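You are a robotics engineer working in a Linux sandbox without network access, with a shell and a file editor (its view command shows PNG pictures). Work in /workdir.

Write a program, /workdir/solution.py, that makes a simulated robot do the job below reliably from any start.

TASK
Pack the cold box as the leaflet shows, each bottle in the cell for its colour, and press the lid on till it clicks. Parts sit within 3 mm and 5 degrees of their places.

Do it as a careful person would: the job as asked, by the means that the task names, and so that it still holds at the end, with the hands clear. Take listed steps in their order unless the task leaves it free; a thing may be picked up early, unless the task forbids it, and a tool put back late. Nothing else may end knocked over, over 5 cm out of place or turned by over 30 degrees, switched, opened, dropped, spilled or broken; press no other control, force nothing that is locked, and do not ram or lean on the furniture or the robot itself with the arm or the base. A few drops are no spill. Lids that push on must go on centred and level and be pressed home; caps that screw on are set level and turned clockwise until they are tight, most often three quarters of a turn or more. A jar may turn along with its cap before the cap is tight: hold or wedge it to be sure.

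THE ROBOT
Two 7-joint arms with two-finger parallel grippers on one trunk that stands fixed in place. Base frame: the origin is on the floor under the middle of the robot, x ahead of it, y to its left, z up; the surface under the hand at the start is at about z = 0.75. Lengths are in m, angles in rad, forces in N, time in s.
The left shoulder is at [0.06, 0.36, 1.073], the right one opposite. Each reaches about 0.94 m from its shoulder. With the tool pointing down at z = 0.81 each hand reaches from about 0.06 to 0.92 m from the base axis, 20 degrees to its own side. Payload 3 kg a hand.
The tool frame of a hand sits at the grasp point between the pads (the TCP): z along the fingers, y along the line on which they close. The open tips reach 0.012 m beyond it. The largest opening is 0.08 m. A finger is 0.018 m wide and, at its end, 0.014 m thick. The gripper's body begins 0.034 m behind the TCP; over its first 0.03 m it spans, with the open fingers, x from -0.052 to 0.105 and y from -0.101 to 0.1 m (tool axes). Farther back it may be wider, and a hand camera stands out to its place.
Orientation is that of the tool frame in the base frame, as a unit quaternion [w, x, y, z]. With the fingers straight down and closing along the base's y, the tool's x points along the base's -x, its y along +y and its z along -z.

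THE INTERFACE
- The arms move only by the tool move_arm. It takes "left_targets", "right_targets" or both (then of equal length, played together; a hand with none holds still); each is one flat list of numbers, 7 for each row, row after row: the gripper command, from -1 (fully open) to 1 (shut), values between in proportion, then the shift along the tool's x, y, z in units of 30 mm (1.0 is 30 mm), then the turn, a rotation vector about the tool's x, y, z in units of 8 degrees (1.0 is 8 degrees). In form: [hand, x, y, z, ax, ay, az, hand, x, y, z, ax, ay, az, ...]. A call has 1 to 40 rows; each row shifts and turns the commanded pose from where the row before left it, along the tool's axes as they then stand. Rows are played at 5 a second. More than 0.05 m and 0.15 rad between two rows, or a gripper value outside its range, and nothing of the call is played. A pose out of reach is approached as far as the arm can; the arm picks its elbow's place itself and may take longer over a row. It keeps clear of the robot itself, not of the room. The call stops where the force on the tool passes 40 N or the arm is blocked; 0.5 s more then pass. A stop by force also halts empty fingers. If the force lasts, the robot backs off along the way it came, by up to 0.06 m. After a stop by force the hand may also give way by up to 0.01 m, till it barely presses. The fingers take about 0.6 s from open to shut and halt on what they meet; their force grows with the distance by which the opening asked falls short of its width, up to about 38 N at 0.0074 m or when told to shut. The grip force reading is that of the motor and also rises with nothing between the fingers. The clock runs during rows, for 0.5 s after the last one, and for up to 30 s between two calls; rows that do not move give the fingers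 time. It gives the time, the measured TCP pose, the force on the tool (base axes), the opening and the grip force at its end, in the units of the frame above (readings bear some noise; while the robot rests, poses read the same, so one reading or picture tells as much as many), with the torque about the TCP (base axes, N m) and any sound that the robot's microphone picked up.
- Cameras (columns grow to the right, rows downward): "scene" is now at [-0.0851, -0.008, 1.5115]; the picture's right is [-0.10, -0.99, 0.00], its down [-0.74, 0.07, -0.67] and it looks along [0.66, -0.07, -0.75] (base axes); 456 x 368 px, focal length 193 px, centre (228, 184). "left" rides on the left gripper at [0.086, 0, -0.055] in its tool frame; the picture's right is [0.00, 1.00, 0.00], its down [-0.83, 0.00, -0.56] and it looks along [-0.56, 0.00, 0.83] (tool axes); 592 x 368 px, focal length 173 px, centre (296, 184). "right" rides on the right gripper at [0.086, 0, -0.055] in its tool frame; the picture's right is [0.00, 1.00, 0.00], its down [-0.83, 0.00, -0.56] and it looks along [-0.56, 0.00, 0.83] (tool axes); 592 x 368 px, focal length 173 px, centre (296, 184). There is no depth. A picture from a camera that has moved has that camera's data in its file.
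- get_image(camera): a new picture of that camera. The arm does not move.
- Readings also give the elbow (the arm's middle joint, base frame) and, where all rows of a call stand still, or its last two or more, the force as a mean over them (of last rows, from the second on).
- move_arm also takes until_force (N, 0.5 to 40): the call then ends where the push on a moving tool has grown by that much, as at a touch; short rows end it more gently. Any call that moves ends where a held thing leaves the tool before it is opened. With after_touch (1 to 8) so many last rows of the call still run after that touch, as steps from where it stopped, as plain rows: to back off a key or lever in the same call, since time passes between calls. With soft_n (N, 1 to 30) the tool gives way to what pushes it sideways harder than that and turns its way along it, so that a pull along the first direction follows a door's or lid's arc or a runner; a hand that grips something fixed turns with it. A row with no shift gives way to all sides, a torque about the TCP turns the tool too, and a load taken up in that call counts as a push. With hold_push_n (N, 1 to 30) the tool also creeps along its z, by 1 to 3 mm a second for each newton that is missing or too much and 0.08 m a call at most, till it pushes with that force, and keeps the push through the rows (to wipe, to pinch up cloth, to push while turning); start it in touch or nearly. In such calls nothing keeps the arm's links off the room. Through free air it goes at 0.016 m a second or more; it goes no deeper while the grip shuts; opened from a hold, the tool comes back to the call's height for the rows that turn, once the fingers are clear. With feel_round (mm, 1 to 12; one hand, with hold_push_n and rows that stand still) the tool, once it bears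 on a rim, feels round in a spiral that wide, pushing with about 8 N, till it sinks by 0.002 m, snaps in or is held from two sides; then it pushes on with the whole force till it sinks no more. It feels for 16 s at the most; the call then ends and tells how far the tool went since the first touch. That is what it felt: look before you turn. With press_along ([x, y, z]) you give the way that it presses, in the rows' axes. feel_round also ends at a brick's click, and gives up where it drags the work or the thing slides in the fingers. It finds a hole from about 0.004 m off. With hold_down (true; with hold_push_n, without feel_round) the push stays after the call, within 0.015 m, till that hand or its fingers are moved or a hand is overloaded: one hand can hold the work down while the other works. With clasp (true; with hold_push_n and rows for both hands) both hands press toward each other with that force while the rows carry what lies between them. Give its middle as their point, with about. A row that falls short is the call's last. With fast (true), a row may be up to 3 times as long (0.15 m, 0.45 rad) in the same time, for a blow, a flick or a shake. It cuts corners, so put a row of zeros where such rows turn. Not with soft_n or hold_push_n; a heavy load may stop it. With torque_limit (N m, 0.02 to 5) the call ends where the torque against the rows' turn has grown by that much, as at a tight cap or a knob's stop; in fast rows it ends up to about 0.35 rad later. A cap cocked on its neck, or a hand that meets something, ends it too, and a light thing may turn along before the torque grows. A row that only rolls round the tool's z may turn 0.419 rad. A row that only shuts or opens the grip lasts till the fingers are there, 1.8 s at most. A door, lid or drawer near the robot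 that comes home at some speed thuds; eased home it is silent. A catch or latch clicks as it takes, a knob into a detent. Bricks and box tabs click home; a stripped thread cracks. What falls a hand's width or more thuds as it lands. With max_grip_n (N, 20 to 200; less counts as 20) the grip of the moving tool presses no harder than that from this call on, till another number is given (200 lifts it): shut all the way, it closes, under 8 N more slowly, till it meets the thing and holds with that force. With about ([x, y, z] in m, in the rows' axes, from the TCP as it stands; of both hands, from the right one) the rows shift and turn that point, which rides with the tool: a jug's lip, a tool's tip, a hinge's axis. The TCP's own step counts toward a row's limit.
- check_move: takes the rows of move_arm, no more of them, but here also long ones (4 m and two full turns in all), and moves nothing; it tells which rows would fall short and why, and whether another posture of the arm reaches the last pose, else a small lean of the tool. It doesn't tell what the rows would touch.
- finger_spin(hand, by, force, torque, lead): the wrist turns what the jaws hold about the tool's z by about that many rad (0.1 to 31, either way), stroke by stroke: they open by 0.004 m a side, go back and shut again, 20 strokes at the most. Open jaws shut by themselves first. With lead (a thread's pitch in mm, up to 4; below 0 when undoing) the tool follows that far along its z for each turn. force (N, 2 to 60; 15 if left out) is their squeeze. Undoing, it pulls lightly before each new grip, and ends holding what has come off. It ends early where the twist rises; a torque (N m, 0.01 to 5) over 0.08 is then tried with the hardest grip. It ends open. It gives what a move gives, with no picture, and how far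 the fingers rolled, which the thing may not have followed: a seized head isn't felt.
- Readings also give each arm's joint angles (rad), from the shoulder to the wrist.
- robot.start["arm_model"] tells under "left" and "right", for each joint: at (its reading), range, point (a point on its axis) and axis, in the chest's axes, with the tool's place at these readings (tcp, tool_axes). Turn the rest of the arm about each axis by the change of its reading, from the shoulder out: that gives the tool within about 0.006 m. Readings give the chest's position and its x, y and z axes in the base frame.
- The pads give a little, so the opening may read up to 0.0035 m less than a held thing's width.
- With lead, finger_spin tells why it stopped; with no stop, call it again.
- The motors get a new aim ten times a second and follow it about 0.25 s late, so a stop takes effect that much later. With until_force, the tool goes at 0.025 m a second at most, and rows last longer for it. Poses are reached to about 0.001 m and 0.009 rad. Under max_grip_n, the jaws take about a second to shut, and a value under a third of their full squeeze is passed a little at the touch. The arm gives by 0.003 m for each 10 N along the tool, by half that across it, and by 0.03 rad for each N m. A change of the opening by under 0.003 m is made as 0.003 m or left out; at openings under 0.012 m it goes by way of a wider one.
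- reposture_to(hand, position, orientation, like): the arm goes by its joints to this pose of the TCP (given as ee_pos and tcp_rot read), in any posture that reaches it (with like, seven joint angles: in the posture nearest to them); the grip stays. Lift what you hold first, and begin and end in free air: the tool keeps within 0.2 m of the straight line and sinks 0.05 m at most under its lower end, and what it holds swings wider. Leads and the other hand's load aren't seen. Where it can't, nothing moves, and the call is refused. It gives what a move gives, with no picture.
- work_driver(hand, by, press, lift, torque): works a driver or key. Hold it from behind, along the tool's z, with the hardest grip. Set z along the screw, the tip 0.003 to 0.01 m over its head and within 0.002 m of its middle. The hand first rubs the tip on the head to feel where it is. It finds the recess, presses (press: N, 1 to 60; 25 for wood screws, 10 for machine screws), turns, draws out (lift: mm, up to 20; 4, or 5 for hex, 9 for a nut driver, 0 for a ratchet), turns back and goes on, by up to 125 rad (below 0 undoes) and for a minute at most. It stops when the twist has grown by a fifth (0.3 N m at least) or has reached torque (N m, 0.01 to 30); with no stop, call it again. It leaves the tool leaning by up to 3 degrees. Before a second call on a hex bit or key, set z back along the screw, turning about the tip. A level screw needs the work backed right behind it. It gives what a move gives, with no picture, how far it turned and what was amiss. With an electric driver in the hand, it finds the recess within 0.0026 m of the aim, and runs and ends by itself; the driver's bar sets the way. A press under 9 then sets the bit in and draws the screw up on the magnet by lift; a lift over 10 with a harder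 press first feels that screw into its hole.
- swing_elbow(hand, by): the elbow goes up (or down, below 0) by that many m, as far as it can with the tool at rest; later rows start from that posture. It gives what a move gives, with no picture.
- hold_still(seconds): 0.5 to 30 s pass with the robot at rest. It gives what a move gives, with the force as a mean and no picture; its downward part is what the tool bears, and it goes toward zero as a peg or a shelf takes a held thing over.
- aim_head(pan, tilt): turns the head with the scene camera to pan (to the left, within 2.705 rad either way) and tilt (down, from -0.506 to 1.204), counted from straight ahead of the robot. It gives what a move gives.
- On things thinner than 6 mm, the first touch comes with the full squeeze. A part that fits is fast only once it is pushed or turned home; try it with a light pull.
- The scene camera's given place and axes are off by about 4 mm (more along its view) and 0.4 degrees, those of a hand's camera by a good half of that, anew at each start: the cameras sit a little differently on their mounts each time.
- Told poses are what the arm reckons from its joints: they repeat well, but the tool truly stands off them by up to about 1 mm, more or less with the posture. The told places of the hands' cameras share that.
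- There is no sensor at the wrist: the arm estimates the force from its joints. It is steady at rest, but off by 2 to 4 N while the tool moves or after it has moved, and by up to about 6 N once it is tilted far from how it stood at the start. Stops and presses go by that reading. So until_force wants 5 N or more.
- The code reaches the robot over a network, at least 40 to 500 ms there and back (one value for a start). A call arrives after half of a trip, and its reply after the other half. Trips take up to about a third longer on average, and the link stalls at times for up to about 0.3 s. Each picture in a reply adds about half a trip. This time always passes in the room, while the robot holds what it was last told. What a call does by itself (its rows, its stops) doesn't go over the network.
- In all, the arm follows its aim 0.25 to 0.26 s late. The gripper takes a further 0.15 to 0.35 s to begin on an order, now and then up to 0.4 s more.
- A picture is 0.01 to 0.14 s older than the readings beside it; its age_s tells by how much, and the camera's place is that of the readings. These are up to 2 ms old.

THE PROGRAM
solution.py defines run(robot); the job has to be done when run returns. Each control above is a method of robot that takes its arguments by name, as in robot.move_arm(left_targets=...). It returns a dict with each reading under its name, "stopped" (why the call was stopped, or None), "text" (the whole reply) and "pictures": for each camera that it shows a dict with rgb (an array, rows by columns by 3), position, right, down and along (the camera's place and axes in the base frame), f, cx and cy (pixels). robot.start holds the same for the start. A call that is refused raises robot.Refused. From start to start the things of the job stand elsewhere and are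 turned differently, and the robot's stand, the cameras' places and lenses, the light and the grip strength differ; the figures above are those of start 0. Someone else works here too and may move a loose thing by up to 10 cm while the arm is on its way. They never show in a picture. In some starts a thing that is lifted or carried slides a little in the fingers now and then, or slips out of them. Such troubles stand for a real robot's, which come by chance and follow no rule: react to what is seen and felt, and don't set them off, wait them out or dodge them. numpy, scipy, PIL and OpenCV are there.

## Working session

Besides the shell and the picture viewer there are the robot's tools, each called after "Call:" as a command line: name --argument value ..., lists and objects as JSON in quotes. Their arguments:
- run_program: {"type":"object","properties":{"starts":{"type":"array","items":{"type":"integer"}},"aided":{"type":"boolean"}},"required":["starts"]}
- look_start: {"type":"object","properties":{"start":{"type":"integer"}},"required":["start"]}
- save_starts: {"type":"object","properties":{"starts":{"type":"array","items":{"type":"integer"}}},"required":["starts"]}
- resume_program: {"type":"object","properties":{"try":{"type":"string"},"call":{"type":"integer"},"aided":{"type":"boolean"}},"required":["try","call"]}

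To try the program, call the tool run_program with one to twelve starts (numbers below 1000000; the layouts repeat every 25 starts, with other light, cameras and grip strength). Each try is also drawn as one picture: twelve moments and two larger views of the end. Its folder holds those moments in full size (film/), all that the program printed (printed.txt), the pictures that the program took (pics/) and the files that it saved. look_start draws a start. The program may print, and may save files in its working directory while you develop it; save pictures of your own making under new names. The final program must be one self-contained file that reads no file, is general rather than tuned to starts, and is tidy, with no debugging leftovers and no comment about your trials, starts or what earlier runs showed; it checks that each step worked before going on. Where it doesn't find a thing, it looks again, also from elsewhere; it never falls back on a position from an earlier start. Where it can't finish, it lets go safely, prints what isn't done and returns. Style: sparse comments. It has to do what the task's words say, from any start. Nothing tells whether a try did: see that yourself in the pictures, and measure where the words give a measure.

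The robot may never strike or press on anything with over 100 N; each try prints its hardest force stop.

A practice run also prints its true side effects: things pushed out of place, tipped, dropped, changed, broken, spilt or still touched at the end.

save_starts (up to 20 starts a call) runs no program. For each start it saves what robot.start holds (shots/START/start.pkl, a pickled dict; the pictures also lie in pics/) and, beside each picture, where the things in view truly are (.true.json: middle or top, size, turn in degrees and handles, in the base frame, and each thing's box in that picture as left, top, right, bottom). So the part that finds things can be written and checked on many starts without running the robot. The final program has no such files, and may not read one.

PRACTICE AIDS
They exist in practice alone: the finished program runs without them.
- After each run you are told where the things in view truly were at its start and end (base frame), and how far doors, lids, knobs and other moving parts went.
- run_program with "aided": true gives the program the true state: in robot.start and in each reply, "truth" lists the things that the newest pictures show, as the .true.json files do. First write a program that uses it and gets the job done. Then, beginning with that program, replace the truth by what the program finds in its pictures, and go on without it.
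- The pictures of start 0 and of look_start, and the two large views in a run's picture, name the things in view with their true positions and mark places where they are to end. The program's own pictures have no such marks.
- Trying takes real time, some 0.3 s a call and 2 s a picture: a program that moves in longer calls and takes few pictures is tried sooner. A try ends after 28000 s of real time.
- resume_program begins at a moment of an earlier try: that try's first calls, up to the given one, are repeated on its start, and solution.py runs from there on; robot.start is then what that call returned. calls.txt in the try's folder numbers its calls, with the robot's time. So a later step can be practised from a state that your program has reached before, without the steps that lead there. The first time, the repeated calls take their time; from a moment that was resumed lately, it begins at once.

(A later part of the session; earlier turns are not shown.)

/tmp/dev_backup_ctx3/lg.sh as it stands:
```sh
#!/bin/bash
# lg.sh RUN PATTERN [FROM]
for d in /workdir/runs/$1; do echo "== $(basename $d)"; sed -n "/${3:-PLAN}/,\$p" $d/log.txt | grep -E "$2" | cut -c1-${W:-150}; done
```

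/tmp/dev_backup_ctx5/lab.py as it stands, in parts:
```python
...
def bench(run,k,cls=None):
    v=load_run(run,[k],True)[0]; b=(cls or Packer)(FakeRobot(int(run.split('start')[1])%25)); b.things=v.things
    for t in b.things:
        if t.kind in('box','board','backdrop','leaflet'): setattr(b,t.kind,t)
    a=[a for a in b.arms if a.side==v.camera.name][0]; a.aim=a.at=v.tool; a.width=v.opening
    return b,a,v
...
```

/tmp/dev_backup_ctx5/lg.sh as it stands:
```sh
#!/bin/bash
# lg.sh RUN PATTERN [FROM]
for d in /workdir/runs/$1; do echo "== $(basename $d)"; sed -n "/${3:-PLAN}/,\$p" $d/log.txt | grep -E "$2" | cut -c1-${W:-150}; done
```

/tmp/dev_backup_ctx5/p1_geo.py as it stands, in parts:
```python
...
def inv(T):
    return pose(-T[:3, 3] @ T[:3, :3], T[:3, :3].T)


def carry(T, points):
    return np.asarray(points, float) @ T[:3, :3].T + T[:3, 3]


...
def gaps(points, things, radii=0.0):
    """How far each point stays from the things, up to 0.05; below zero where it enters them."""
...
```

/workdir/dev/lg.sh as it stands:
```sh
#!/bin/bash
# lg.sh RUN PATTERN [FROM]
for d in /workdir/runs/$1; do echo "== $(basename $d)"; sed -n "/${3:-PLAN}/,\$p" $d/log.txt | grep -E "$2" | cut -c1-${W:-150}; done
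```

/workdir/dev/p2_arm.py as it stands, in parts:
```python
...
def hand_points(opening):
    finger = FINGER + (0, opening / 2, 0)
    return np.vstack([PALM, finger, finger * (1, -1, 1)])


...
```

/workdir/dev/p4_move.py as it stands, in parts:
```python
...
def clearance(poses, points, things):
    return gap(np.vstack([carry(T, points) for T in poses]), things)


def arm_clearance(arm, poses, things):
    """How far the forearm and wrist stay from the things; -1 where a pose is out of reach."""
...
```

Call:
run_program --starts '[26,27,28,29,30,31,32,33,35,36,38,39]' --aided true

```text
start 26: the program ran to its end; ended at 495 s after 273 calls; force stops 0; side effects: none; picture: runs/025_start26/film.png
truly, at the start (base frame, m): long divider middle [0.421, 0.48, 0.787], turned -90.0 degrees; short divider middle [0.365, 0.545, 0.787], turned -90.0 degrees; short divider middle [0.365, 0.415, 0.787], turned -90.0 degrees; ice pack middle [0.398, 0.215, 0.802], turned -90.0 degrees; ice pack middle [0.398, 0.135, 0.802], turned -90.0 degrees; pink yoghurt bottle middle [0.603, 0.009, 0.796], turned -171.0 degrees; yellow yoghurt bottle middle [0.569, 0.172, 0.805], turned 2.0 degrees; green yoghurt bottle middle [0.493, 0.198, 0.805], turned -84.0 degrees; yellow yoghurt bottle middle [0.586, 0.25, 0.805], turned -90.0 degrees; green yoghurt bottle middle [0.586, 0.1, 0.805], turned -90.0 degrees; pink yoghurt bottle middle [0.419, 0.062, 0.805], turned 99.0 degrees; temperature logger middle [0.408, 0.305, 0.803], turned -90.0 degrees; cold box lid middle [0.468, 0.782, 0.795], turned 94.0 degrees; cold box middle [0.545, 0.45, 0.801], turned -90.0 degrees; packing board middle [0.483, 0.45, 0.767], turned -90.0 degrees; cold box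 leaflet middle [0.78, 0.102, 0.883], turned -90.0 degrees
truly, at the end (base frame, m): cold box lid middle [0.545, 0.451, 0.869], turned 90.0 degrees; cold box middle [0.545, 0.451, 0.801], turned -90.0 degrees; packing board middle [0.483, 0.45, 0.767], turned -90.0 degrees
The box is packed and shut.

start 27: the program ran to its end; ended at 428 s after 255 calls; force stops 0; side effects: none; picture: runs/025_start27/film.png
truly, at the start (base frame, m): long divider middle [0.743, 0.148, 0.787], turned -135.0 degrees; short divider middle [0.749, 0.233, 0.787], turned -135.0 degrees; short divider middle [0.658, 0.142, 0.787], turned -135.0 degrees; ice pack middle [0.54, -0.023, 0.802], turned -135.0 degrees; ice pack middle [0.483, -0.08, 0.802], turned -135.0 degrees; pink yoghurt bottle middle [0.667, -0.201, 0.805], turned 78.0 degrees; yellow yoghurt bottle middle [0.586, -0.136, 0.805], turned -133.0 degrees; green yoghurt bottle middle [0.408, -0.087, 0.805], turned 170.0 degrees; yellow yoghurt bottle middle [0.734, -0.148, 0.805], turned 36.0 degrees; green yoghurt bottle middle [0.599, -0.274, 0.805], turned -135.0 degrees; pink yoghurt bottle middle [0.624, -0.059, 0.805], turned 39.0 degrees; temperature logger middle [0.61, 0.033, 0.803], turned -135.0 degrees; cold box lid middle [0.964, 0.318, 0.795], turned -95.0 degrees; cold box leaflet middle [0.736, -0.375, 0.883], turned -135.0 degrees
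truly, at the end (base frame, m): long divider middle [0.807, 0.035, 0.825], turned -136.0 degrees; short divider middle [0.75, 0.234, 0.787], turned -135.0 degrees; short divider middle [0.658, 0.142, 0.787], turned -135.0 degrees; ice pack middle [0.54, -0.023, 0.802], turned -135.0 degrees; ice pack middle [0.483, -0.08, 0.802], turned -135.0 degrees; pink yoghurt bottle middle [0.667, -0.201, 0.805], turned 78.0 degrees; yellow yoghurt bottle middle [0.586, -0.136, 0.805], turned -133.0 degrees; green yoghurt bottle middle [0.408, -0.087, 0.805], turned 170.0 degrees; yellow yoghurt bottle middle [0.734, -0.148, 0.805], turned 36.0 degrees; green yoghurt bottle middle [0.599, -0.274, 0.805], turned -135.0 degrees; pink yoghurt bottle middle [0.624, -0.059, 0.805], turned 39.0 degrees; cold box lid middle [0.964, 0.318, 0.795], turned -95.0 degrees; packing board middle [0.766, 0.083, 0.767], turned -135.0 degrees; cold box middle [0.81, 0.038, 0.801], turned -135.0 degrees
Trying again: the short divider does not go in.
Trying again: the short divider does not go in.
Trying again: the short divider does not go in.
Trying again: something is in the way of the short divider.
Trying again: something is in the way of the short divider.
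Trying again: something is in the way of the short divider.
Stopped: something is in the way of the short divider. Not done: short divider, short divider, ice pack, ice pack, logger, pink bottle, yellow bottle, green bottle, yellow bottle, green bottle, pink bottle, lid.

start 28: the program ran to its end; ended at 229 s after 142 calls; force stops 0; side effects: none; picture: runs/025_start28/film.png
truly, at the start (base frame, m): long divider middle [0.672, 0.148, 0.787], turned -135.0 degrees; short divider middle [0.679, 0.233, 0.787], turned -135.0 degrees; short divider middle [0.587, 0.142, 0.787], turned -135.0 degrees; ice pack middle [0.469, -0.023, 0.802], turned -135.0 degrees; ice pack middle [0.412, -0.08, 0.802], turned -135.0 degrees; pink yoghurt bottle middle [0.638, -0.247, 0.795], turned -43.0 degrees; yellow yoghurt bottle middle [0.408, -0.177, 0.805], turned -59.0 degrees; green yoghurt bottle middle [0.571, -0.076, 0.805], turned -135.0 degrees; yellow yoghurt bottle middle [0.636, -0.142, 0.805], turned -9.0 degrees; green yoghurt bottle middle [0.432, -0.332, 0.796], turned 59.0 degrees; pink yoghurt bottle middle [0.348, -0.116, 0.805], turned -117.0 degrees; temperature logger middle [0.54, 0.033, 0.803], turned -135.0 degrees; cold box lid middle [0.937, 0.337, 0.795], turned 32.0 degrees; cold box leaflet middle [0.659, -0.373, 0.883], turned -135.0 degrees; packing board middle [0.695, 0.083, 0.767], turned -135.0 degrees; cold box middle [0.739, 0.039, 0.801], turned -135.0 degrees
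truly, at the end (base frame, m): long divider middle [0.737, 0.036, 0.825], turned -135.0 degrees; short divider middle [0.646, 0.266, 0.753], turned -136.0 degrees; short divider middle [0.587, 0.142, 0.787], turned -135.0 degrees; ice pack middle [0.469, -0.023, 0.802], turned -135.0 degrees; ice pack middle [0.412, -0.08, 0.802], turned -135.0 degrees; pink yoghurt bottle middle [0.638, -0.247, 0.795], turned -43.0 degrees; yellow yoghurt bottle middle [0.408, -0.177, 0.805], turned -59.0 degrees; green yoghurt bottle middle [0.571, -0.076, 0.805], turned -135.0 degrees; yellow yoghurt bottle middle [0.636, -0.142, 0.805], turned -9.0 degrees; green yoghurt bottle middle [0.432, -0.332, 0.796], turned 59.0 degrees; pink yoghurt bottle middle [0.348, -0.116, 0.805], turned -117.0 degrees; temperature logger middle [0.54, 0.033, 0.803], turned -135.0 degrees; cold box lid middle [0.937, 0.337, 0.795], turned 32.0 degrees; packing board middle [0.695, 0.083, 0.767], turned -135.0 degrees; cold box middle [0.738, 0.039, 0.801], turned -135.0 degrees; cold box leaflet middle [0.659, -0.373, 0.883], turned -135.0 degrees
Trying again: the short divider does not go in.
Trying again: something is in the way of the short divider.
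Trying again: something is in the way of the short divider.
Trying again: something is in the way of the short divider.
Trying again: something is in the way of the short divider.
Trying again: something is in the way of the short divider.
Stopped: something is in the way of the short divider. Not done: short divider, short divider, ice pack, ice pack, logger, pink bottle, yellow bottle, green bottle, yellow bottle, green bottle, pink bottle, lid.

start 29: the program ran to its end; ended at 781 s after 356 calls; force stops 0; side effects: none; picture: runs/025_start29/film.png
truly, at the start (base frame, m): long divider middle [0.371, 0.53, 0.787], turned -90.0 degrees; short divider middle [0.315, 0.595, 0.787], turned -90.0 degrees; short divider middle [0.315, 0.465, 0.787], turned -90.0 degrees; ice pack middle [0.348, 0.265, 0.802], turned -90.0 degrees; ice pack middle [0.348, 0.185, 0.802], turned -90.0 degrees; pink yoghurt bottle middle [0.569, 0.236, 0.805], turned 55.0 degrees; yellow yoghurt bottle middle [0.455, 0.043, 0.771], turned 178.0 degrees; green yoghurt bottle middle [0.397, 0.047, 0.771], turned 2.0 degrees; yellow yoghurt bottle middle [0.536, 0.3, 0.805], turned -90.0 degrees; green yoghurt bottle middle [0.544, 0.042, 0.771], turned -1.0 degrees; pink yoghurt bottle middle [0.289, 0.125, 0.805], turned 95.0 degrees; temperature logger middle [0.358, 0.355, 0.803], turned -90.0 degrees; cold box lid middle [0.447, 0.816, 0.795], turned 171.0 degrees; cold box leaflet middle [0.73, 0.152, 0.883], turned -90.0 degrees; cold box middle [0.495, 0.5, 0.801], turned -90.0 degrees; packing board middle [0.433, 0.5, 0.767], turned -90.0 degrees
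truly, at the end (base frame, m): cold box lid middle [0.495, 0.499, 0.869], turned -90.0 degrees; cold box middle [0.495, 0.499, 0.801], turned -90.0 degrees; packing board middle [0.433, 0.5, 0.767], turned -90.0 degrees; woven sack middle [0.792, 0.605, 1.122]
Trying again: the fingers did not get down to the green bottle.
Trying again: the fingers did not get down to the yellow bottle.
Trying again: the fingers did not get down to the green bottle.
The box is packed and shut.

start 30: the program ran to its end; ended at 648 s after 319 calls; force stops 1, the hardest at 41 N; side effects: none; picture: runs/025_start30/film.png
truly, at the start (base frame, m): long divider middle [0.672, 0.219, 0.787], turned -135.0 degrees; short divider middle [0.679, 0.304, 0.787], turned -135.0 degrees; short divider middle [0.587, 0.212, 0.787], turned -135.0 degrees; ice pack middle [0.469, 0.047, 0.802], turned -135.0 degrees; ice pack middle [0.412, -0.009, 0.802], turned -135.0 degrees; pink yoghurt bottle middle [0.573, -0.114, 0.805], turned -135.0 degrees; yellow yoghurt bottle middle [0.449, -0.148, 0.805], turned -171.0 degrees; green yoghurt bottle middle [0.491, 0.151, 0.805], turned 46.0 degrees; yellow yoghurt bottle middle [0.668, -0.153, 0.796], turned -128.0 degrees; green yoghurt bottle middle [0.495, -0.243, 0.796], turned -128.0 degrees; pink yoghurt bottle middle [0.518, -0.059, 0.805], turned -135.0 degrees; temperature logger middle [0.539, 0.104, 0.803], turned -135.0 degrees; cold box lid middle [0.96, 0.338, 0.795], turned -123.0 degrees; cold box leaflet middle [0.659, -0.303, 0.883], turned -135.0 degrees; packing board middle [0.695, 0.154, 0.767], turned -135.0 degrees; cold box middle [0.739, 0.11, 0.801], turned -135.0 degrees
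truly, at the end (base frame, m): cold box lid middle [0.74, 0.11, 0.869], turned 45.0 degrees
solution.py:1960: RuntimeWarning: invalid value encountered in arccos
  with open('joints.txt', 'a') as f: f.write('%s %d %.0f %.0f %s %s\n' % (arm.side[0], _robot[0].n, np.linalg.norm(a - b) * 1e3, np.degrees(np.arccos(-arm.at[2, 2])), _fmt(arm.joints), _fmt(q)))
The box is packed and shut.

start 31: the program ran to its end; ended at 656 s after 335 calls; force stops 0; side effects: none; picture: runs/025_start31/film.png
truly, at the start (base frame, m): long divider middle [0.708, 0.042, 0.787], turned -135.0 degrees; short divider middle [0.714, 0.127, 0.787], turned -135.0 degrees; short divider middle [0.622, 0.035, 0.787], turned -135.0 degrees; ice pack middle [0.504, -0.129, 0.802], turned -135.0 degrees; ice pack middle [0.448, -0.186, 0.802], turned -135.0 degrees; pink yoghurt bottle middle [0.609, -0.291, 0.805], turned -135.0 degrees; yellow yoghurt bottle middle [0.457, -0.286, 0.805], turned 127.0 degrees; green yoghurt bottle middle [0.614, -0.16, 0.805], turned 169.0 degrees; yellow yoghurt bottle middle [0.662, -0.237, 0.805], turned -135.0 degrees; green yoghurt bottle middle [0.707, -0.337, 0.793], turned -133.0 degrees; pink yoghurt bottle middle [0.559, -0.244, 0.805], turned -17.0 degrees; temperature logger middle [0.575, -0.073, 0.803], turned -135.0 degrees; cold box lid middle [0.921, 0.168, 0.795], turned -45.0 degrees; packing board middle [0.73, -0.023, 0.767], turned -135.0 degrees; cold box middle [0.774, -0.067, 0.801], turned -135.0 degrees; cold box leaflet middle [0.702, -0.494, 0.883], turned -135.0 degrees
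truly, at the end (base frame, m): ice pack middle [0.849, 0.01, 0.818], turned 46.0 degrees; ice pack middle [0.699, -0.143, 0.818], turned -134.0 degrees; yellow yoghurt bottle middle [0.794, -0.014, 0.821], turned 157.0 degrees; green yoghurt bottle middle [0.759, -0.122, 0.821], turned 169.0 degrees; yellow yoghurt bottle middle [0.794, -0.084, 0.821], turned -135.0 degrees; green yoghurt bottle middle [0.758, -0.049, 0.821], turned -7.0 degrees; pink yoghurt bottle middle [0.721, -0.085, 0.821], turned -32.0 degrees; cold box lid middle [0.775, -0.067, 0.869], turned 46.0 degrees; cold box leaflet middle [0.703, -0.495, 0.883], turned -136.0 degrees
Trying again: the fingers did not get down to the green bottle.
The box is packed and shut.

start 32: the program ran to its end; ended at 532 s after 283 calls; force stops 0; side effects: none; picture: runs/025_start32/film.png
truly, at the start (base frame, m): long divider middle [0.672, 0.077, 0.787], turned -135.0 degrees; short divider middle [0.679, 0.163, 0.787], turned -135.0 degrees; short divider middle [0.587, 0.071, 0.787], turned -135.0 degrees; ice pack middle [0.469, -0.094, 0.802], turned -135.0 degrees; ice pack middle [0.412, -0.151, 0.802], turned -135.0 degrees; pink yoghurt bottle middle [0.612, -0.278, 0.805], turned 122.0 degrees; yellow yoghurt bottle middle [0.587, -0.014, 0.805], turned 33.0 degrees; green yoghurt bottle middle [0.568, -0.122, 0.805], turned -29.0 degrees; yellow yoghurt bottle middle [0.46, -0.436, 0.796], turned -153.0 degrees; green yoghurt bottle middle [0.546, -0.317, 0.805], turned -102.0 degrees; pink yoghurt bottle middle [0.482, -0.012, 0.805], turned 46.0 degrees; temperature logger middle [0.54, -0.037, 0.803], turned -135.0 degrees; cold box lid middle [0.931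, 0.252, 0.795], turned -20.0 degrees; cold box leaflet middle [0.67, -0.46, 0.883], turned -136.0 degrees; cold box middle [0.739, -0.032, 0.801], turned -135.0 degrees; packing board middle [0.695, 0.012, 0.767], turned -135.0 degrees
truly, at the end (base frame, m): long divider middle [0.739, -0.032, 0.803], turned -135.0 degrees; short divider middle [0.722, -0.049, 0.803], turned 135.0 degrees; short divider middle [0.756, -0.014, 0.803], turned 136.0 degrees; ice pack middle [0.664, -0.107, 0.818], turned -135.0 degrees; ice pack middle [0.815, 0.044, 0.818], turned -135.0 degrees; pink yoghurt bottle middle [0.796, -0.015, 0.821], turned 46.0 degrees; yellow yoghurt bottle middle [0.76, -0.05, 0.821], turned 33.0 degrees; green yoghurt bottle middle [0.724, -0.087, 0.821], turned -28.0 degrees; yellow yoghurt bottle middle [0.754, 0.025, 0.821], turned 15.0 degrees; green yoghurt bottle middle [0.652, -0.318, 0.771], turned -60.0 degrees; pink yoghurt bottle middle [0.482, -0.012, 0.805], turned 46.0 degrees; cold box lid middle [0.931, 0.252, 0.795], turned -20.0 degrees; cold box leaflet middle [0.67, -0.46, 0.883], turned -136.0 degrees
Trying again: the right hand did not get through (stopped in row 5 (right hand): the held thing left the tool; the commanded pose is now the measured one).
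Trying again: no grip on the green bottle.
Trying again: no grip on the green bottle.
Trying again: no grip on the green bottle.
Trying again: no grip on the green bottle.
Trying again: no grip on the green bottle.
Stopped: no grip on the green bottle. Not done: green bottle, pink bottle, lid.

start 33: the program ran to its end; ended at 326 s after 158 calls; force stops 0; side effects: none; picture: runs/025_start33/film.png
truly, at the start (base frame, m): long divider middle [0.672, 0.148, 0.787], turned -135.0 degrees; short divider middle [0.679, 0.233, 0.787], turned -135.0 degrees; short divider middle [0.587, 0.142, 0.787], turned -135.0 degrees; ice pack middle [0.469, -0.023, 0.802], turned -135.0 degrees; ice pack middle [0.412, -0.08, 0.802], turned -135.0 degrees; pink yoghurt bottle middle [0.524, -0.261, 0.805], turned 16.0 degrees; yellow yoghurt bottle middle [0.369, -0.252, 0.771], turned -46.0 degrees; green yoghurt bottle middle [0.495, -0.123, 0.805], turned 65.0 degrees; yellow yoghurt bottle middle [0.686, -0.197, 0.794], turned -31.0 degrees; green yoghurt bottle middle [0.46, -0.306, 0.796], turned -145.0 degrees; pink yoghurt bottle middle [0.552, -0.19, 0.805], turned 151.0 degrees; temperature logger middle [0.54, 0.033, 0.803], turned -135.0 degrees; cold box lid middle [0.904, 0.325, 0.795], turned 5.0 degrees; cold box leaflet middle [0.659, -0.374, 0.883], turned -135.0 degrees; packing board middle [0.695, 0.083, 0.767], turned -135.0 degrees; cold box middle [0.739, 0.039, 0.801], turned -135.0 degrees
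truly, at the end (base frame, m): long divider middle [0.739, 0.041, 0.803], turned -135.0 degrees; short divider middle [0.756, 0.059, 0.803], turned 135.0 degrees; short divider middle [0.722, 0.023, 0.803], turned 135.0 degrees; ice pack middle [0.815, 0.117, 0.818], turned -135.0 degrees; ice pack middle [0.437, -0.056, 0.785], turned -132.0 degrees; pink yoghurt bottle middle [0.524, -0.261, 0.805], turned 16.0 degrees; yellow yoghurt bottle middle [0.369, -0.252, 0.771], turned -46.0 degrees; green yoghurt bottle middle [0.495, -0.123, 0.805], turned 65.0 degrees; yellow yoghurt bottle middle [0.686, -0.197, 0.794], turned -31.0 degrees; green yoghurt bottle middle [0.46, -0.306, 0.796], turned -145.0 degrees; pink yoghurt bottle middle [0.552, -0.19, 0.805], turned 151.0 degrees; temperature logger middle [0.54, 0.033, 0.803], turned -135.0 degrees; cold box lid middle [0.904, 0.325, 0.795], turned 5.0 degrees; cold box leaflet middle [0.659, -0.374, 0.883], turned -135.0 degrees
Trying again: the left hand did not get through (stopped in row 4 (left hand): the held thing left the tool; the commanded pose is now the measured one).
Trying again: the ice pack is not where it was.
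Trying again: the ice pack is not where it was.
Trying again: the ice pack is not where it was.
Trying again: the ice pack is not where it was.
Trying again: the ice pack is not where it was.
Stopped: the ice pack is not where it was. Not done: ice pack, logger, pink bottle, yellow bottle, green bottle, yellow bottle, green bottle, pink bottle, lid.

start 35: the program ran to its end; ended at 616 s after 298 calls; force stops 0; side effects: none; picture: runs/025_start35/film.png
truly, at the start (base frame, m): long divider middle [0.521, 0.18, 0.787], turned -90.0 degrees; short divider middle [0.465, 0.245, 0.787], turned -90.0 degrees; short divider middle [0.465, 0.115, 0.787], turned -90.0 degrees; ice pack middle [0.498, -0.085, 0.802], turned -90.0 degrees; ice pack middle [0.498, -0.165, 0.802], turned -90.0 degrees; pink yoghurt bottle middle [0.686, -0.125, 0.805], turned -90.0 degrees; yellow yoghurt bottle middle [0.455, -0.319, 0.771], turned -179.0 degrees; green yoghurt bottle middle [0.608, -0.05, 0.805], turned -90.0 degrees; yellow yoghurt bottle middle [0.686, -0.05, 0.805], turned -90.0 degrees; green yoghurt bottle middle [0.701, -0.33, 0.796], turned 42.0 degrees; pink yoghurt bottle middle [0.661, -0.209, 0.805], turned -179.0 degrees; temperature logger middle [0.508, 0.005, 0.803], turned -90.0 degrees; cold box lid middle [0.639, 0.458, 0.795], turned 104.0 degrees; cold box leaflet middle [0.861, -0.201, 0.883], turned -89.0 degrees; cold box middle [0.645, 0.15, 0.801], turned -90.0 degrees; woven sack middle [0.942, 0.255, 1.122]
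truly, at the end (base frame, m): cold box lid middle [0.646, 0.151, 0.869], turned 90.0 degrees
solution.py:1960: RuntimeWarning: invalid value encountered in arccos
  with open('joints.txt', 'a') as f: f.write('%s %d %.0f %.0f %s %s\n' % (arm.side[0], _robot[0].n, np.linalg.norm(a - b) * 1e3, np.degrees(np.arccos(-arm.at[2, 2])), _fmt(arm.joints), _fmt(q)))
The box is packed and shut.

start 36: the program ran to its end; ended at 381 s after 161 calls; force stops 0; side effects: none; picture: runs/025_start36/film.png
truly, at the start (base frame, m): long divider middle [0.708, 0.113, 0.787], turned -135.0 degrees; short divider middle [0.714, 0.198, 0.787], turned -135.0 degrees; short divider middle [0.622, 0.106, 0.787], turned -135.0 degrees; ice pack middle [0.504, -0.059, 0.802], turned -135.0 degrees; ice pack middle [0.448, -0.115, 0.802], turned -135.0 degrees; pink yoghurt bottle middle [0.605, -0.247, 0.805], turned -172.0 degrees; yellow yoghurt bottle middle [0.366, -0.137, 0.805], turned -17.0 degrees; green yoghurt bottle middle [0.6, -0.126, 0.805], turned -33.0 degrees; yellow yoghurt bottle middle [0.662, -0.167, 0.805], turned -135.0 degrees; green yoghurt bottle middle [0.532, -0.353, 0.796], turned -70.0 degrees; pink yoghurt bottle middle [0.566, -0.18, 0.805], turned 130.0 degrees; temperature logger middle [0.575, -0.002, 0.803], turned -135.0 degrees; cold box lid middle [0.955, 0.274, 0.795], turned 66.0 degrees; cold box leaflet middle [0.694, -0.408, 0.883], turned -135.0 degrees; packing board middle [0.73, 0.048, 0.767], turned -135.0 degrees; cold box middle [0.774, 0.004, 0.801], turned -135.0 degrees
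truly, at the end (base frame, m): long divider middle [0.773, 0.004, 0.803], turned -135.0 degrees; short divider middle [0.79, 0.021, 0.803], turned 135.0 degrees; short divider middle [0.755, -0.014, 0.803], turned 135.0 degrees; ice pack middle [0.528, -0.035, 0.788], turned -135.0 degrees; ice pack middle [0.848, 0.079, 0.818], turned 45.0 degrees; pink yoghurt bottle middle [0.605, -0.247, 0.805], turned -172.0 degrees; yellow yoghurt bottle middle [0.366, -0.137, 0.805], turned -17.0 degrees; green yoghurt bottle middle [0.6, -0.126, 0.805], turned -33.0 degrees; yellow yoghurt bottle middle [0.662, -0.167, 0.805], turned -135.0 degrees; green yoghurt bottle middle [0.532, -0.353, 0.796], turned -70.0 degrees; pink yoghurt bottle middle [0.566, -0.18, 0.805], turned 130.0 degrees; temperature logger middle [0.575, -0.002, 0.803], turned -135.0 degrees; cold box lid middle [0.955, 0.274, 0.795], turned 66.0 degrees; cold box leaflet middle [0.694, -0.408, 0.883], turned -135.0 degrees
Trying again: the left hand did not get through (stopped in row 4 (left hand): the held thing left the tool; the commanded pose is now the measured one).
Trying again: the ice pack is not where it was.
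Trying again: the ice pack is not where it was.
Trying again: the ice pack is not where it was.
Trying again: the ice pack is not where it was.
Trying again: the ice pack is not where it was.
Stopped: the ice pack is not where it was. Not done: ice pack, logger, pink bottle, yellow bottle, green bottle, yellow bottle, green bottle, pink bottle, lid.

start 38: the program ran to its end; ended at 740 s after 334 calls; force stops 0; side effects: none; picture: runs/025_start38/film.png
truly, at the start (base frame, m): long divider middle [0.708, 0.042, 0.787], turned -135.0 degrees; short divider middle [0.714, 0.127, 0.787], turned -135.0 degrees; short divider middle [0.622, 0.035, 0.787], turned -135.0 degrees; ice pack middle [0.504, -0.129, 0.802], turned -135.0 degrees; ice pack middle [0.448, -0.186, 0.802], turned -135.0 degrees; pink yoghurt bottle middle [0.609, -0.291, 0.805], turned -135.0 degrees; yellow yoghurt bottle middle [0.472, -0.308, 0.805], turned 32.0 degrees; green yoghurt bottle middle [0.602, -0.147, 0.805], turned 59.0 degrees; yellow yoghurt bottle middle [0.694, -0.245, 0.805], turned -88.0 degrees; green yoghurt bottle middle [0.605, -0.435, 0.789], turned 19.0 degrees; pink yoghurt bottle middle [0.569, -0.223, 0.805], turned -158.0 degrees; temperature logger middle [0.575, -0.073, 0.803], turned -135.0 degrees; cold box lid middle [0.89, 0.25, 0.795], turned 44.0 degrees; packing board middle [0.73, -0.023, 0.767], turned -135.0 degrees; cold box middle [0.774, -0.067, 0.801], turned -135.0 degrees; cold box leaflet middle [0.709, -0.499, 0.883], turned -136.0 degrees
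truly, at the end (base frame, m): ice pack middle [0.698, -0.142, 0.818], turned -136.0 degrees; ice pack middle [0.851, 0.007, 0.818], turned 44.0 degrees; pink yoghurt bottle middle [0.831, -0.05, 0.821], turned 150.0 degrees; yellow yoghurt bottle middle [0.796, -0.014, 0.821], turned 61.0 degrees; green yoghurt bottle middle [0.758, -0.121, 0.821], turned 58.0 degrees; yellow yoghurt bottle middle [0.794, -0.085, 0.821], turned -89.0 degrees; green yoghurt bottle middle [0.759, -0.048, 0.821], turned 118.0 degrees; pink yoghurt bottle middle [0.723, -0.085, 0.821], turned -173.0 degrees; temperature logger middle [0.695, -0.107, 0.819], turned -121.0 degrees; cold box lid middle [0.775, -0.067, 0.869], turned 44.0 degrees; cold box leaflet middle [0.709, -0.499, 0.883], turned -136.0 degrees
Trying again: the fingers did not get down to the green bottle.
The box is packed and shut.

start 39: the program ran to its end; ended at 717 s after 336 calls; force stops 1, the hardest at 40 N; side effects: none; picture: runs/025_start39/film.png
truly, at the start (base frame, m): long divider middle [0.708, 0.042, 0.787], turned -135.0 degrees; short divider middle [0.714, 0.127, 0.787], turned -135.0 degrees; short divider middle [0.622, 0.035, 0.787], turned -135.0 degrees; ice pack middle [0.504, -0.129, 0.802], turned -135.0 degrees; ice pack middle [0.448, -0.186, 0.802], turned -135.0 degrees; pink yoghurt bottle middle [0.609, -0.291, 0.805], turned -135.0 degrees; yellow yoghurt bottle middle [0.389, -0.338, 0.771], turned -45.0 degrees; green yoghurt bottle middle [0.614, -0.17, 0.805], turned -99.0 degrees; yellow yoghurt bottle middle [0.682, -0.228, 0.805], turned -132.0 degrees; green yoghurt bottle middle [0.54, -0.37, 0.805], turned 138.0 degrees; pink yoghurt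 bottle middle [0.509, -0.253, 0.805], turned 126.0 degrees; temperature logger middle [0.575, -0.073, 0.803], turned -135.0 degrees; cold box lid middle [0.948, 0.177, 0.795], turned -12.0 degrees; cold box leaflet middle [0.724, -0.51, 0.883], turned -137.0 degrees; cold box middle [0.774, -0.067, 0.801], turned -135.0 degrees; packing board middle [0.73, -0.023, 0.767], turned -135.0 degrees
truly, at the end (base frame, m): cold box lid middle [0.775, -0.067, 0.869], turned -135.0 degrees; cold box leaflet middle [0.724, -0.51, 0.883], turned -137.0 degrees
Trying again: the fingers did not get down to the yellow bottle.
The box is packed and shut.
```

```bash
cd /workdir/dev; for s in 27 28; do W=170 ./lg.sh "025_start$s" '.' | head -22; done; for s in 29 31 38 39; do W=250 ./lg.sh "025_start$s" 'DESC|TROUBLE|STAGE|REACH|STRAIGHT' ; done
```

```text
== 025_start27
 44.3 #28 v12 PLAN long divider right [-45.0 0.0 55.0] lean 8 skew 180 drop 0.028 cost 2.3 from [-30.0 -124.0 0.0] tilt 0.042 to [0.5 0.9 16.0]
 59.0 #33 v14 refit long divider [88.9 94.6] 342 [0.3 -0.3 0.7 1.3 -3.5 -0.2] 203 210 1
 64.2 #36 v14 shut 2.2 41.7 [-44.9 -1.2 54.2]
 68.1 #39 v15 gauge 0.894 50 [-0.0 -0.3 -0.0 1.9 0.0 0.7] 33.6 far 33.6 [-0.0 -0.3 -0.0 1.9 0.0 0.7] 2.2
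 69.0 #41 v16 gauge 0.87 50 [-0.0 -0.3 -0.0 2.0 0.0 0.7] 32.4 far 32.4 [-0.0 -0.3 -0.0 2.0 0.0 0.7] 2.2
 69.0 #41 v16    true [-0.7 0.7 46.0] tilt 4 span 11 boxerr [0.8 -0.9 0.0 3.0 -2.6 0.8]
 80.5 #45 v16 down [-1.0 -0.8 34.5] [-1.1 -0.1 3.4] True
 86.6 #50 v18 check long divider 0.604 196 [-0.3 -0.0 -15.0 -8.8 -13.5 1.9] [0.4 0.4 0.7 10.4 6.4 1.9] 1
 86.6 #50 v18    true [-1.4 0.0 22.0] tilt 16 span 43 boxerr [0.1 -0.2 0.0 3.0 -2.6 0.8]
 86.6 #50 v18 PLAN short divider left [0.0 0.0 52.0] lean 10 skew 180 drop 0.019 cost 0.675 from [-95.0 -180.0 0.0] tilt 0.042 to [-24.7 -0.1 16.0]
100.1 #55 v20 refit short divider [84.4 91.6] 243 [-0.2 0.5 0.7 -0.3 -3.3 -1.6] 124 127 1
105.3 #58 v20 shut 2.7 40.6 [-1.6 -0.6 52.4]
111.1 #61 v21 gauge 0.925 103 [0.0 0.0 0.0 2.4 0.0 -1.5] 65.6 far 65.6 [0.0 0.0 0.0 2.4 0.0 -1.5] 2.7
112.1 #63 v22 gauge 0.944 103 [0.0 -0.0 0.0 2.6 0.0 -1.7] 67.6 far 67.6 [0.0 -0.0 0.0 2.6 0.0 -1.7] 2.7
112.1 #63 v22    true [0.0 -2.1 74.0] tilt 0 span 1 boxerr [0.4 -0.0 0.3 -0.6 -1.4 -1.7]
130.5 #69 v22 down [0.9 -1.3 42.9] [2.1 0.7 1.0] True
130.5 #70 v23    true [0.0 -2.1 43.0] tilt 0 span 1 boxerr [1.1 -0.7 0.3 -0.6 -1.4 -1.7]
131.4 #72 v24 gauge 0.926 86 [0.0 0.2 0.0 -0.1 0.0 2.0] 54.8 far 54.8 [0.0 0.2 0.0 -0.1 0.0 2.0] 2.7
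131.4 #72 v24    true [0.0 -2.1 53.0] tilt 0 span 0 boxerr [0.3 0.4 0.7 0.7 -0.9 -2.3]
141.4 #76 v24 down [0.9 0.1 41.3] [1.8 1.3 0.0] True
141.4 #77 v25    true [0.7 0.0 41.0] tilt 0 span 0 boxerr [-0.5 -0.3 0.7 0.7 -0.9 -2.3]
== 025_start28
 45.8 #28 v12 PLAN long divider left [0.0 0.0 55.0] lean 0 skew 180 drop 0.028 cost 0.436 from [-30.0 -124.0 0.0] tilt 0.0177 to [-1.0 0.3 16.0]
 54.6 #32 v14 refit long divider [90.7 93.5] 362 [-1.6 0.5 0.7 8.8 -3.2 -5.9] 200 201 1
 59.9 #35 v14 shut 2.2 38.1 [0.2 -0.2 54.5]
 64.0 #38 v15 gauge 0.862 173 [-0.0 0.6 -0.0 8.0 0.0 2.9] 98.4 far 98.4 [-0.0 0.6 -0.0 8.0 0.0 2.9] 2.2
 65.0 #40 v16 gauge 0.823 173 [-0.0 0.4 -0.0 8.6 0.0 0.6] 91.4 far 91.4 [-0.0 0.4 -0.0 8.6 0.0 0.6] 2.2
 65.0 #40 v16    true [0.7 -0.7 49.0] tilt 0 span 0 boxerr [-0.9 0.4 -0.2 2.9 -1.3 0.7]
 75.6 #44 v16 down [0.5 -1.0 36.4] [-0.6 1.1 2.6] True
 81.9 #49 v18 check long divider 0.692 208 [-1.5 0.7 -14.8 2.9 23.2 -8.4] [0.4 0.4 0.9 8.7 7.0 1.8] 1
 81.9 #49 v18    true [-0.7 -0.7 23.0] tilt 17 span 45 boxerr [-0.9 0.4 -0.2 2.9 -1.3 0.7]
 81.9 #49 v18 PLAN short divider left [0.0 0.0 55.0] lean 0 skew 180 drop 0.019 cost 0.334 from [-95.0 -180.0 0.0] tilt 0.0177 to [-26.1 0.1 15.8]
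 88.9 #53 v20 refit short divider [90.0 91.5] 239 [-1.6 0.6 0.7 9.8 -1.8 -7.4] 128 130 1
 94.1 #56 v20 shut 2.5 38.3 [-0.1 -0.7 56.6]
 99.8 #59 v21 gauge 0.948 111 [-0.0 0.5 -0.0 4.4 0.0 4.3] 71.8 far 71.8 [-0.0 0.5 -0.0 4.4 0.0 4.3] 2.5
100.8 #61 v22 gauge 0.945 111 [-0.0 0.7 -0.0 3.3 0.0 5.9] 70.6 far 70.6 [-0.0 0.7 -0.0 3.3 0.0 5.9] 2.5
100.8 #61 v22    true [2.1 0.0 74.0] tilt 0 span 0 boxerr [-0.6 1.5 -0.0 -0.8 -1.2 -4.2]
119.5 #67 v22 down [0.7 0.4 44.2] [0.1 0.1 1.6] True
119.5 #68 v23    true [1.4 0.8 43.0] tilt 0 span 1 boxerr [-1.3 0.8 -0.0 -0.8 -1.2 -4.2]
120.4 #70 v24 gauge 0.942 99 [-0.0 0.6 -0.0 2.9 -0.0 5.1] 65.5 far 65.5 [-0.0 0.6 -0.0 2.9 -0.0 5.1] 2.5
120.4 #70 v24    true [0.7 0.0 55.0] tilt 0 span 1 boxerr [-1.1 1.1 0.3 0.4 -0.7 -1.3]
130.5 #74 v24 down [0.4 0.9 42.0] [-0.6 -0.1 1.0] True
130.5 #75 v25    true [1.4 0.8 42.0] tilt 0 span 1 boxerr [-1.1 1.1 0.3 0.4 -0.7 -1.3]
== 025_start29
396.0 #185 v50 DESC [10.4 -0.5 -5.4 -1.4 -6.8 2.3] [1.9 -1.1 1.6] stopped in row 10 (left hand): the force on the tool changed by as much as was asked; the commanded pose now lies on the row's line, as far along as the tool got
397.6 #187 v51 TROUBLE the fingers did not get down to the green bottle
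457.4 #213 v59 STRAIGHTENED left [-5.9 -5.2 -0.1 25.8 -0.0 10.8 0.1]
468.1 #217 v60 DESC [13.1 -1.0 -5.7 1.8 -3.7 -1.2] [3.1 0.3 2.7] stopped in row 9 (left hand): the force on the tool changed by as much as was asked; the commanded pose now lies on the row's line, as far along as the tool got
469.8 #219 v61 TROUBLE the fingers did not get down to the yellow bottle
487.9 #228 v65 STAGE yellow bottle left [0.0 0.0 86.5] lean 54 skew 0 drop 0 cost 2.35 from [411.2 -38.0 13.2] tilt 90.9 to [350.0 -55.0 0.0]
536.1 #242 v67 STRAIGHTENED left [-5.9 -5.2 -0.1 25.8 -0.1 10.8 0.1]
562.6 #257 v71 STAGE green bottle right [0.0 0.0 86.5] lean 24 skew 0 drop 0 cost 1.31 from [412.5 51.7 12.9] tilt 90.8 to [350.0 50.0 0.0]
594.1 #268 v75 DESC [11.6 -0.8 -4.6 -1.2 -4.2 1.0] [0.3 3.4 -1.6] stopped in row 9 (right hand): the force on the tool changed by as much as was asked; the commanded pose now lies on the row's line, as far along as the tool got
595.6 #270 v76 TROUBLE the fingers did not get down to the green bottle
611.0 #279 v80 STAGE green bottle left [0.0 0.0 86.5] lean 54 skew 0 drop 0 cost 2.39 from [412.4 51.6 13.3] tilt 90.8 to [350.0 -20.0 0.0]
628.3 #283 v81 DESC [-1.5 -1.2 0.4 1.6 1.5 2.9] [1.7 -1.4 1.3] None
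== 025_start31
252.9 #124 v35 STRAIGHTENED left [-5.8 -5.2 -0.1 25.8 -0.1 10.8 0.0]
355.7 #179 v48 STRAIGHTENED right [-5.9 -5.2 -0.1 25.8 -0.1 10.8 0.1]
437.0 #225 v60 STAGE green bottle right [-4.9 0.0 91.4] lean 45 skew 0 drop 0 cost 3.22 from [237.3 107.0 4.8] tilt 51.2 to [280.0 50.0 0.0]
453.7 #230 v61 DESC [5.0 1.4 -30.5 -3.1 -9.2 -0.2] [1.3 1.3 -0.5] stopped in row 6 (right hand): the force on the tool changed by as much as was asked; the commanded pose now lies on the row's line, as far along as the tool got
454.8 #232 v62 TROUBLE the fingers did not get down to the green bottle
464.5 #240 v66 STAGE green bottle right [-6.7 0.0 88.7] lean 72 skew 0 drop 0 cost 4.76 from [237.2 107.6 4.2] tilt 51.9 to [350.0 50.0 0.0]
545.5 #282 v76 STAGE lid left [-28.0 0.0 68.0] lean 30 skew 0 drop 0 cost 4.21 from [-269.8 -59.8 1.3] tilt 0.392 to [350.0 -20.0 -0.0]
== 025_start38
485.9 #222 v60 STAGE green bottle right [0.0 0.0 86.5] lean 54 skew 0 drop 0 cost 2.58 from [379.7 99.9 8.9] tilt 61.1 to [350.0 50.0 0.0]
502.3 #227 v61 DESC [4.8 0.4 -34.2 -1.8 -11.5 -2.6] [-0.5 0.2 0.1] stopped in row 5 (right hand): the force on the tool changed by as much as was asked; the commanded pose now lies on the row's line, as far along as the tool got
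503.9 #229 v62 TROUBLE the fingers did not get down to the green bottle
514.7 #237 v66 STAGE green bottle right [-4.0 0.0 87.1] lean 81 skew 0 drop 0.004 cost 5.35 from [379.7 100.7 8.7] tilt 61.1 to [350.0 50.0 0.0]
528.7 #241 v67 DESC [-1.3 0.3 -1.6 -5.4 -3.6 -1.6] [-0.9 -1.5 1.7] None
606.5 #280 v77 STAGE lid left [-15.0 0.0 68.0] lean 20 skew 180 drop 0 cost 3.05 from [-306.6 -143.9 -0.3] tilt 0.056 to [350.0 -20.0 -0.0]
666.1 #301 v80 STRAIGHTENED left [-5.9 -5.2 -0.1 25.8 -0.1 10.8 0.0]
== 025_start39
267.4 #124 v35 STRAIGHTENED left [-5.9 -5.2 -0.1 25.8 -0.1 10.8 0.1]
433.6 #211 v57 DESC [6.1 -0.7 -2.9 -0.2 -6.7 -1.7] [0.2 1.1 1.5] stopped in row 10 (right hand): the force on the tool passed its limit at 40 N (the readings are from after the stop); the commanded pose is now the measured one
434.9 #213 v58 TROUBLE the fingers did not get down to the yellow bottle
447.0 #215 v58 STRAIGHTENED right [-5.9 -5.2 -0.1 25.8 -0.1 10.8 0.0]
457.3 #223 v62 STAGE yellow bottle right [0.0 0.0 86.5] lean 54 skew 0 drop 0 cost 4.63 from [417.8 -79.1 12.7] tilt 90.5 to [315.0 15.0 0.0]
592.4 #283 v76 STAGE lid left [-28.0 0.0 68.0] lean 30 skew 0 drop 0 cost 4.33 from [-296.7 -50.8 0.7] tilt 0.359 to [350.0 15.0 0.0]
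650.2 #304 v79 STRAIGHTENED left [-5.9 -5.2 -0.1 25.8 -0.1 10.9 0.1]
```

```bash
cd /workdir/dev; ls /workdir/runs/025_start29/film | head -20; cat > t16.py <<'E'
from lab import *
import lab; lab.VERB=False
for run,k in (('025_start29',50),('025_start29',60),('025_start29',75),('025_start31',61),('025_start38',61),('025_start39',57)):
    b,a,v=bench(run,k)
    T=v.tool
    print(run,k,'tilt %.0f'%np.degrees(np.arccos(-T[2,2])),'tcp',(carry(inv(b.board.at),T[:3,3])*1e3).round(),'x',(inv(b.board.at)@T)[:3,0].round(2),'z',(inv(b.board.at)@T)[:3,2].round(2),{o.name:round(float(clearance([T],hand_points(.048),[o]))*1e3,1) for o in b.things if clearance([T],hand_points(.048),[o])<.03}, 'arm',arm_clearance(a,[T],b.things))
    zs=np.arange(-.034,-.14,-.015)
    for y in (-.05,0,.05):
        row=[]
        for z in zs:
            xs=np.arange(-.02,-.1,-.001); g=gaps(carry(T,np.c_[xs,xs*0+y,xs*0+z]),b.things); i=np.flatnonzero(g<0)
            row.append(int(xs[i[0]]*1e3) if len(i) else 0)
        print('    y',y,row)
print(zs)
E
python t16.py
```

```text
00_0s.png
01_26s.png
02_72s.png
03_95s.png
04_129s.png
05_175s.png
06_249s.png
07_314s.png
08_392s.png
09_499s.png
10_695s.png
11_781s.png
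025_start29 50 tilt 66 tcp [499.  48.  68.] x [-0.4   0.02  0.92] z [-0.92  0.04 -0.4 ] {'green bottle': 28.6} arm 0.05
    y -0.05 [-99, 0, 0, 0, 0, 0, 0, 0]
    y 0 [-99, 0, 0, 0, 0, 0, 0, 0]
    y 0.05 [-99, 0, 0, 0, 0, 0, 0, 0]
025_start29 60 tilt 67 tcp [497. -43.  66.] x [-0.38  0.02  0.92] z [-0.92  0.04 -0.38] {'yellow bottle': 26.5} arm 0.05
    y -0.05 [-96, 0, 0, 0, 0, 0, 0, 0]
    y 0 [-95, 0, 0, 0, 0, 0, 0, 0]
    y 0.05 [-95, 0, 0, 0, 0, 0, 0, 0]
025_start29 75 tilt 67 tcp [498.  46.  67.] x [-0.39  0.02  0.92] z [-0.92  0.04 -0.39] {'green bottle': 27.2} arm 0.05
    y -0.05 [-97, 0, 0, 0, 0, 0, 0, 0]
    y 0 [-97, 0, 0, 0, 0, 0, 0, 0]
    y 0.05 [-97, 0, 0, 0, 0, 0, 0, 0]
025_start31 61 tilt 6 tcp [242. 176. 121.] x [-0.06 -0.99  0.11] z [-0.01 -0.11 -0.99] {'backdrop': 7.3} arm 0.05
    y -0.05 [-70, -77, -84, -91, -99, 0, 0, 0]
    y 0 [-67, -75, -82, -89, -96, 0, 0, 0]
    y 0.05 [-65, -72, -80, -87, -94, 0, 0, 0]
025_start38 61 tilt 7 tcp [381. 177. 105.] x [-0.02 -0.99  0.12] z [ 0.   -0.12 -0.99] {'green bottle': 25.9} arm 0.05
    y -0.05 [-66, -73, -80, -87, -94, 0, 0, 0]
    y 0 [-65, -72, -79, -86, -94, 0, 0, 0]
    y 0.05 [-65, -72, -79, -86, -93, 0, 0, 0]
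025_start39 57 tilt 67 tcp [503. -81.  66.] x [-0.39  0.01  0.92] z [-0.92  0.02 -0.39] {'yellow bottle': 26.6} arm -1
    y -0.05 [-96, 0, 0, 0, 0, 0, 0, 0]
    y 0 [-96, 0, 0, 0, 0, 0, 0, 0]
    y 0.05 [-96, 0, 0, 0, 0, 0, 0, 0]
[-0.034 -0.049 -0.064 -0.079 -0.094 -0.109 -0.124 -0.139]
```

```bash
cd /workdir/dev; sed -i 's/b,a,v=bench(run,k)/b,a,v=bench(run,k+1)/' t16.py; python t16.py; python - <<'E'
import cv2,numpy as np
ims=[cv2.imread('/workdir/runs/025_start29/film/%s.png'%n) for n in ('08_392s','09_499s')]
print(ims[0].shape)
cv2.imwrite('/workdir/v/a.png',np.hstack(ims))
E
```

```text
025_start29 50 tilt 67 tcp [499.  47.  22.] x [-0.38  0.02  0.92] z [-0.92  0.04 -0.38] {'board': 17.8, 'leaflet': 10.4, 'green bottle': 8.3, 'yellow bottle': 19.5} arm 0.032492035659866955
    y -0.05 [-48, -54, -61, -67, -73, -79, -85, -92]
    y 0 [-48, -54, -60, -67, -73, -79, -85, -91]
    y 0.05 [-48, -54, -60, -66, -73, -79, -85, -91]
025_start29 60 tilt 68 tcp [497. -42.  23.] x [-0.37  0.01  0.93] z [-0.93  0.04 -0.37] {'board': 18.8, 'green bottle': 23.9, 'yellow bottle': 8.4} arm 0.03135110774395826
    y -0.05 [-48, -54, -60, -66, -72, -78, -84, -90]
    y 0 [-48, -54, -60, -66, -72, -78, -84, -90]
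    y 0.05 [-48, -54, -60, -66, -72, -78, -84, -90]
025_start29 75 tilt 68 tcp [498.  47.  21.] x [-0.38  0.02  0.93] z [-0.92  0.04 -0.38] {'board': 17.3, 'leaflet': 10.0, 'green bottle': 8.0} arm 0.031142403406312177
    y -0.05 [-47, -53, -59, -65, -72, -78, -84, -90]
    y 0 [-47, -53, -59, -65, -71, -78, -84, -90]
    y 0.05 [-47, -53, -59, -65, -71, -78, -84, -90]
025_start31 61 tilt 7 tcp [241. 177.  93.] x [-0.06 -0.99  0.13] z [-0.02 -0.13 -0.99] {'backdrop': 6.1, 'leaflet': 16.0, 'green bottle': 15.2} arm 0.03670464629227328
    y -0.05 [-52, -59, -66, -73, -80, -86, -93, 0]
    y 0 [-50, -57, -64, -70, -77, -84, -91, -98]
    y 0.05 [-47, -54, -61, -68, -75, -82, -88, -95]
025_start38 61 tilt 8 tcp [379. 177.  81.] x [-0.02 -0.99  0.14] z [-0.   -0.14 -0.99] {'leaflet': 17.4, 'green bottle': 14.5} arm 0.035966172587074005
    y -0.05 [-50, -56, -63, -70, -77, -83, -90, -97]
    y 0 [-49, -56, -63, -70, -76, -83, -90, -97]
    y 0.05 [-49, -56, -63, -69, -76, -83, -89, -96]
025_start39 57 tilt 68 tcp [505. -79.  14.] x [-0.37  0.    0.93] z [-0.93  0.01 -0.37] {'board': 10.3, 'yellow bottle': 9.1} arm 0.02292927426366602
    y -0.05 [-39, -45, -51, -57, -63, -69, -75, -81]
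    y 0 [-39, -45, -51, -57, -63, -69, -75, -81]
    y 0.05 [-39, -45, -51, -57, -63, -69, -75, -81]
[-0.034 -0.049 -0.064 -0.079 -0.094 -0.109 -0.124 -0.139]
(400, 640, 3)
```

```bash
cd /workdir/dev; python - <<'E'
import cv2,numpy as np
fs=['025_start29/film/08_392s','025_start29/film/09_499s','025_start31/film/11_656s','025_start35/film/11_616s']
ims=[cv2.imread('/workdir/runs/%s.png'%n) for n in fs]
ims=[cv2.resize(i,None,fx=1.5,fy=1.5,interpolation=cv2.INTER_CUBIC) for i in ims]
cv2.imwrite('/workdir/v/a.png',np.vstack([np.hstack(ims[:2]),np.hstack(ims[2:])]))
E
```

```text
(no output)
```

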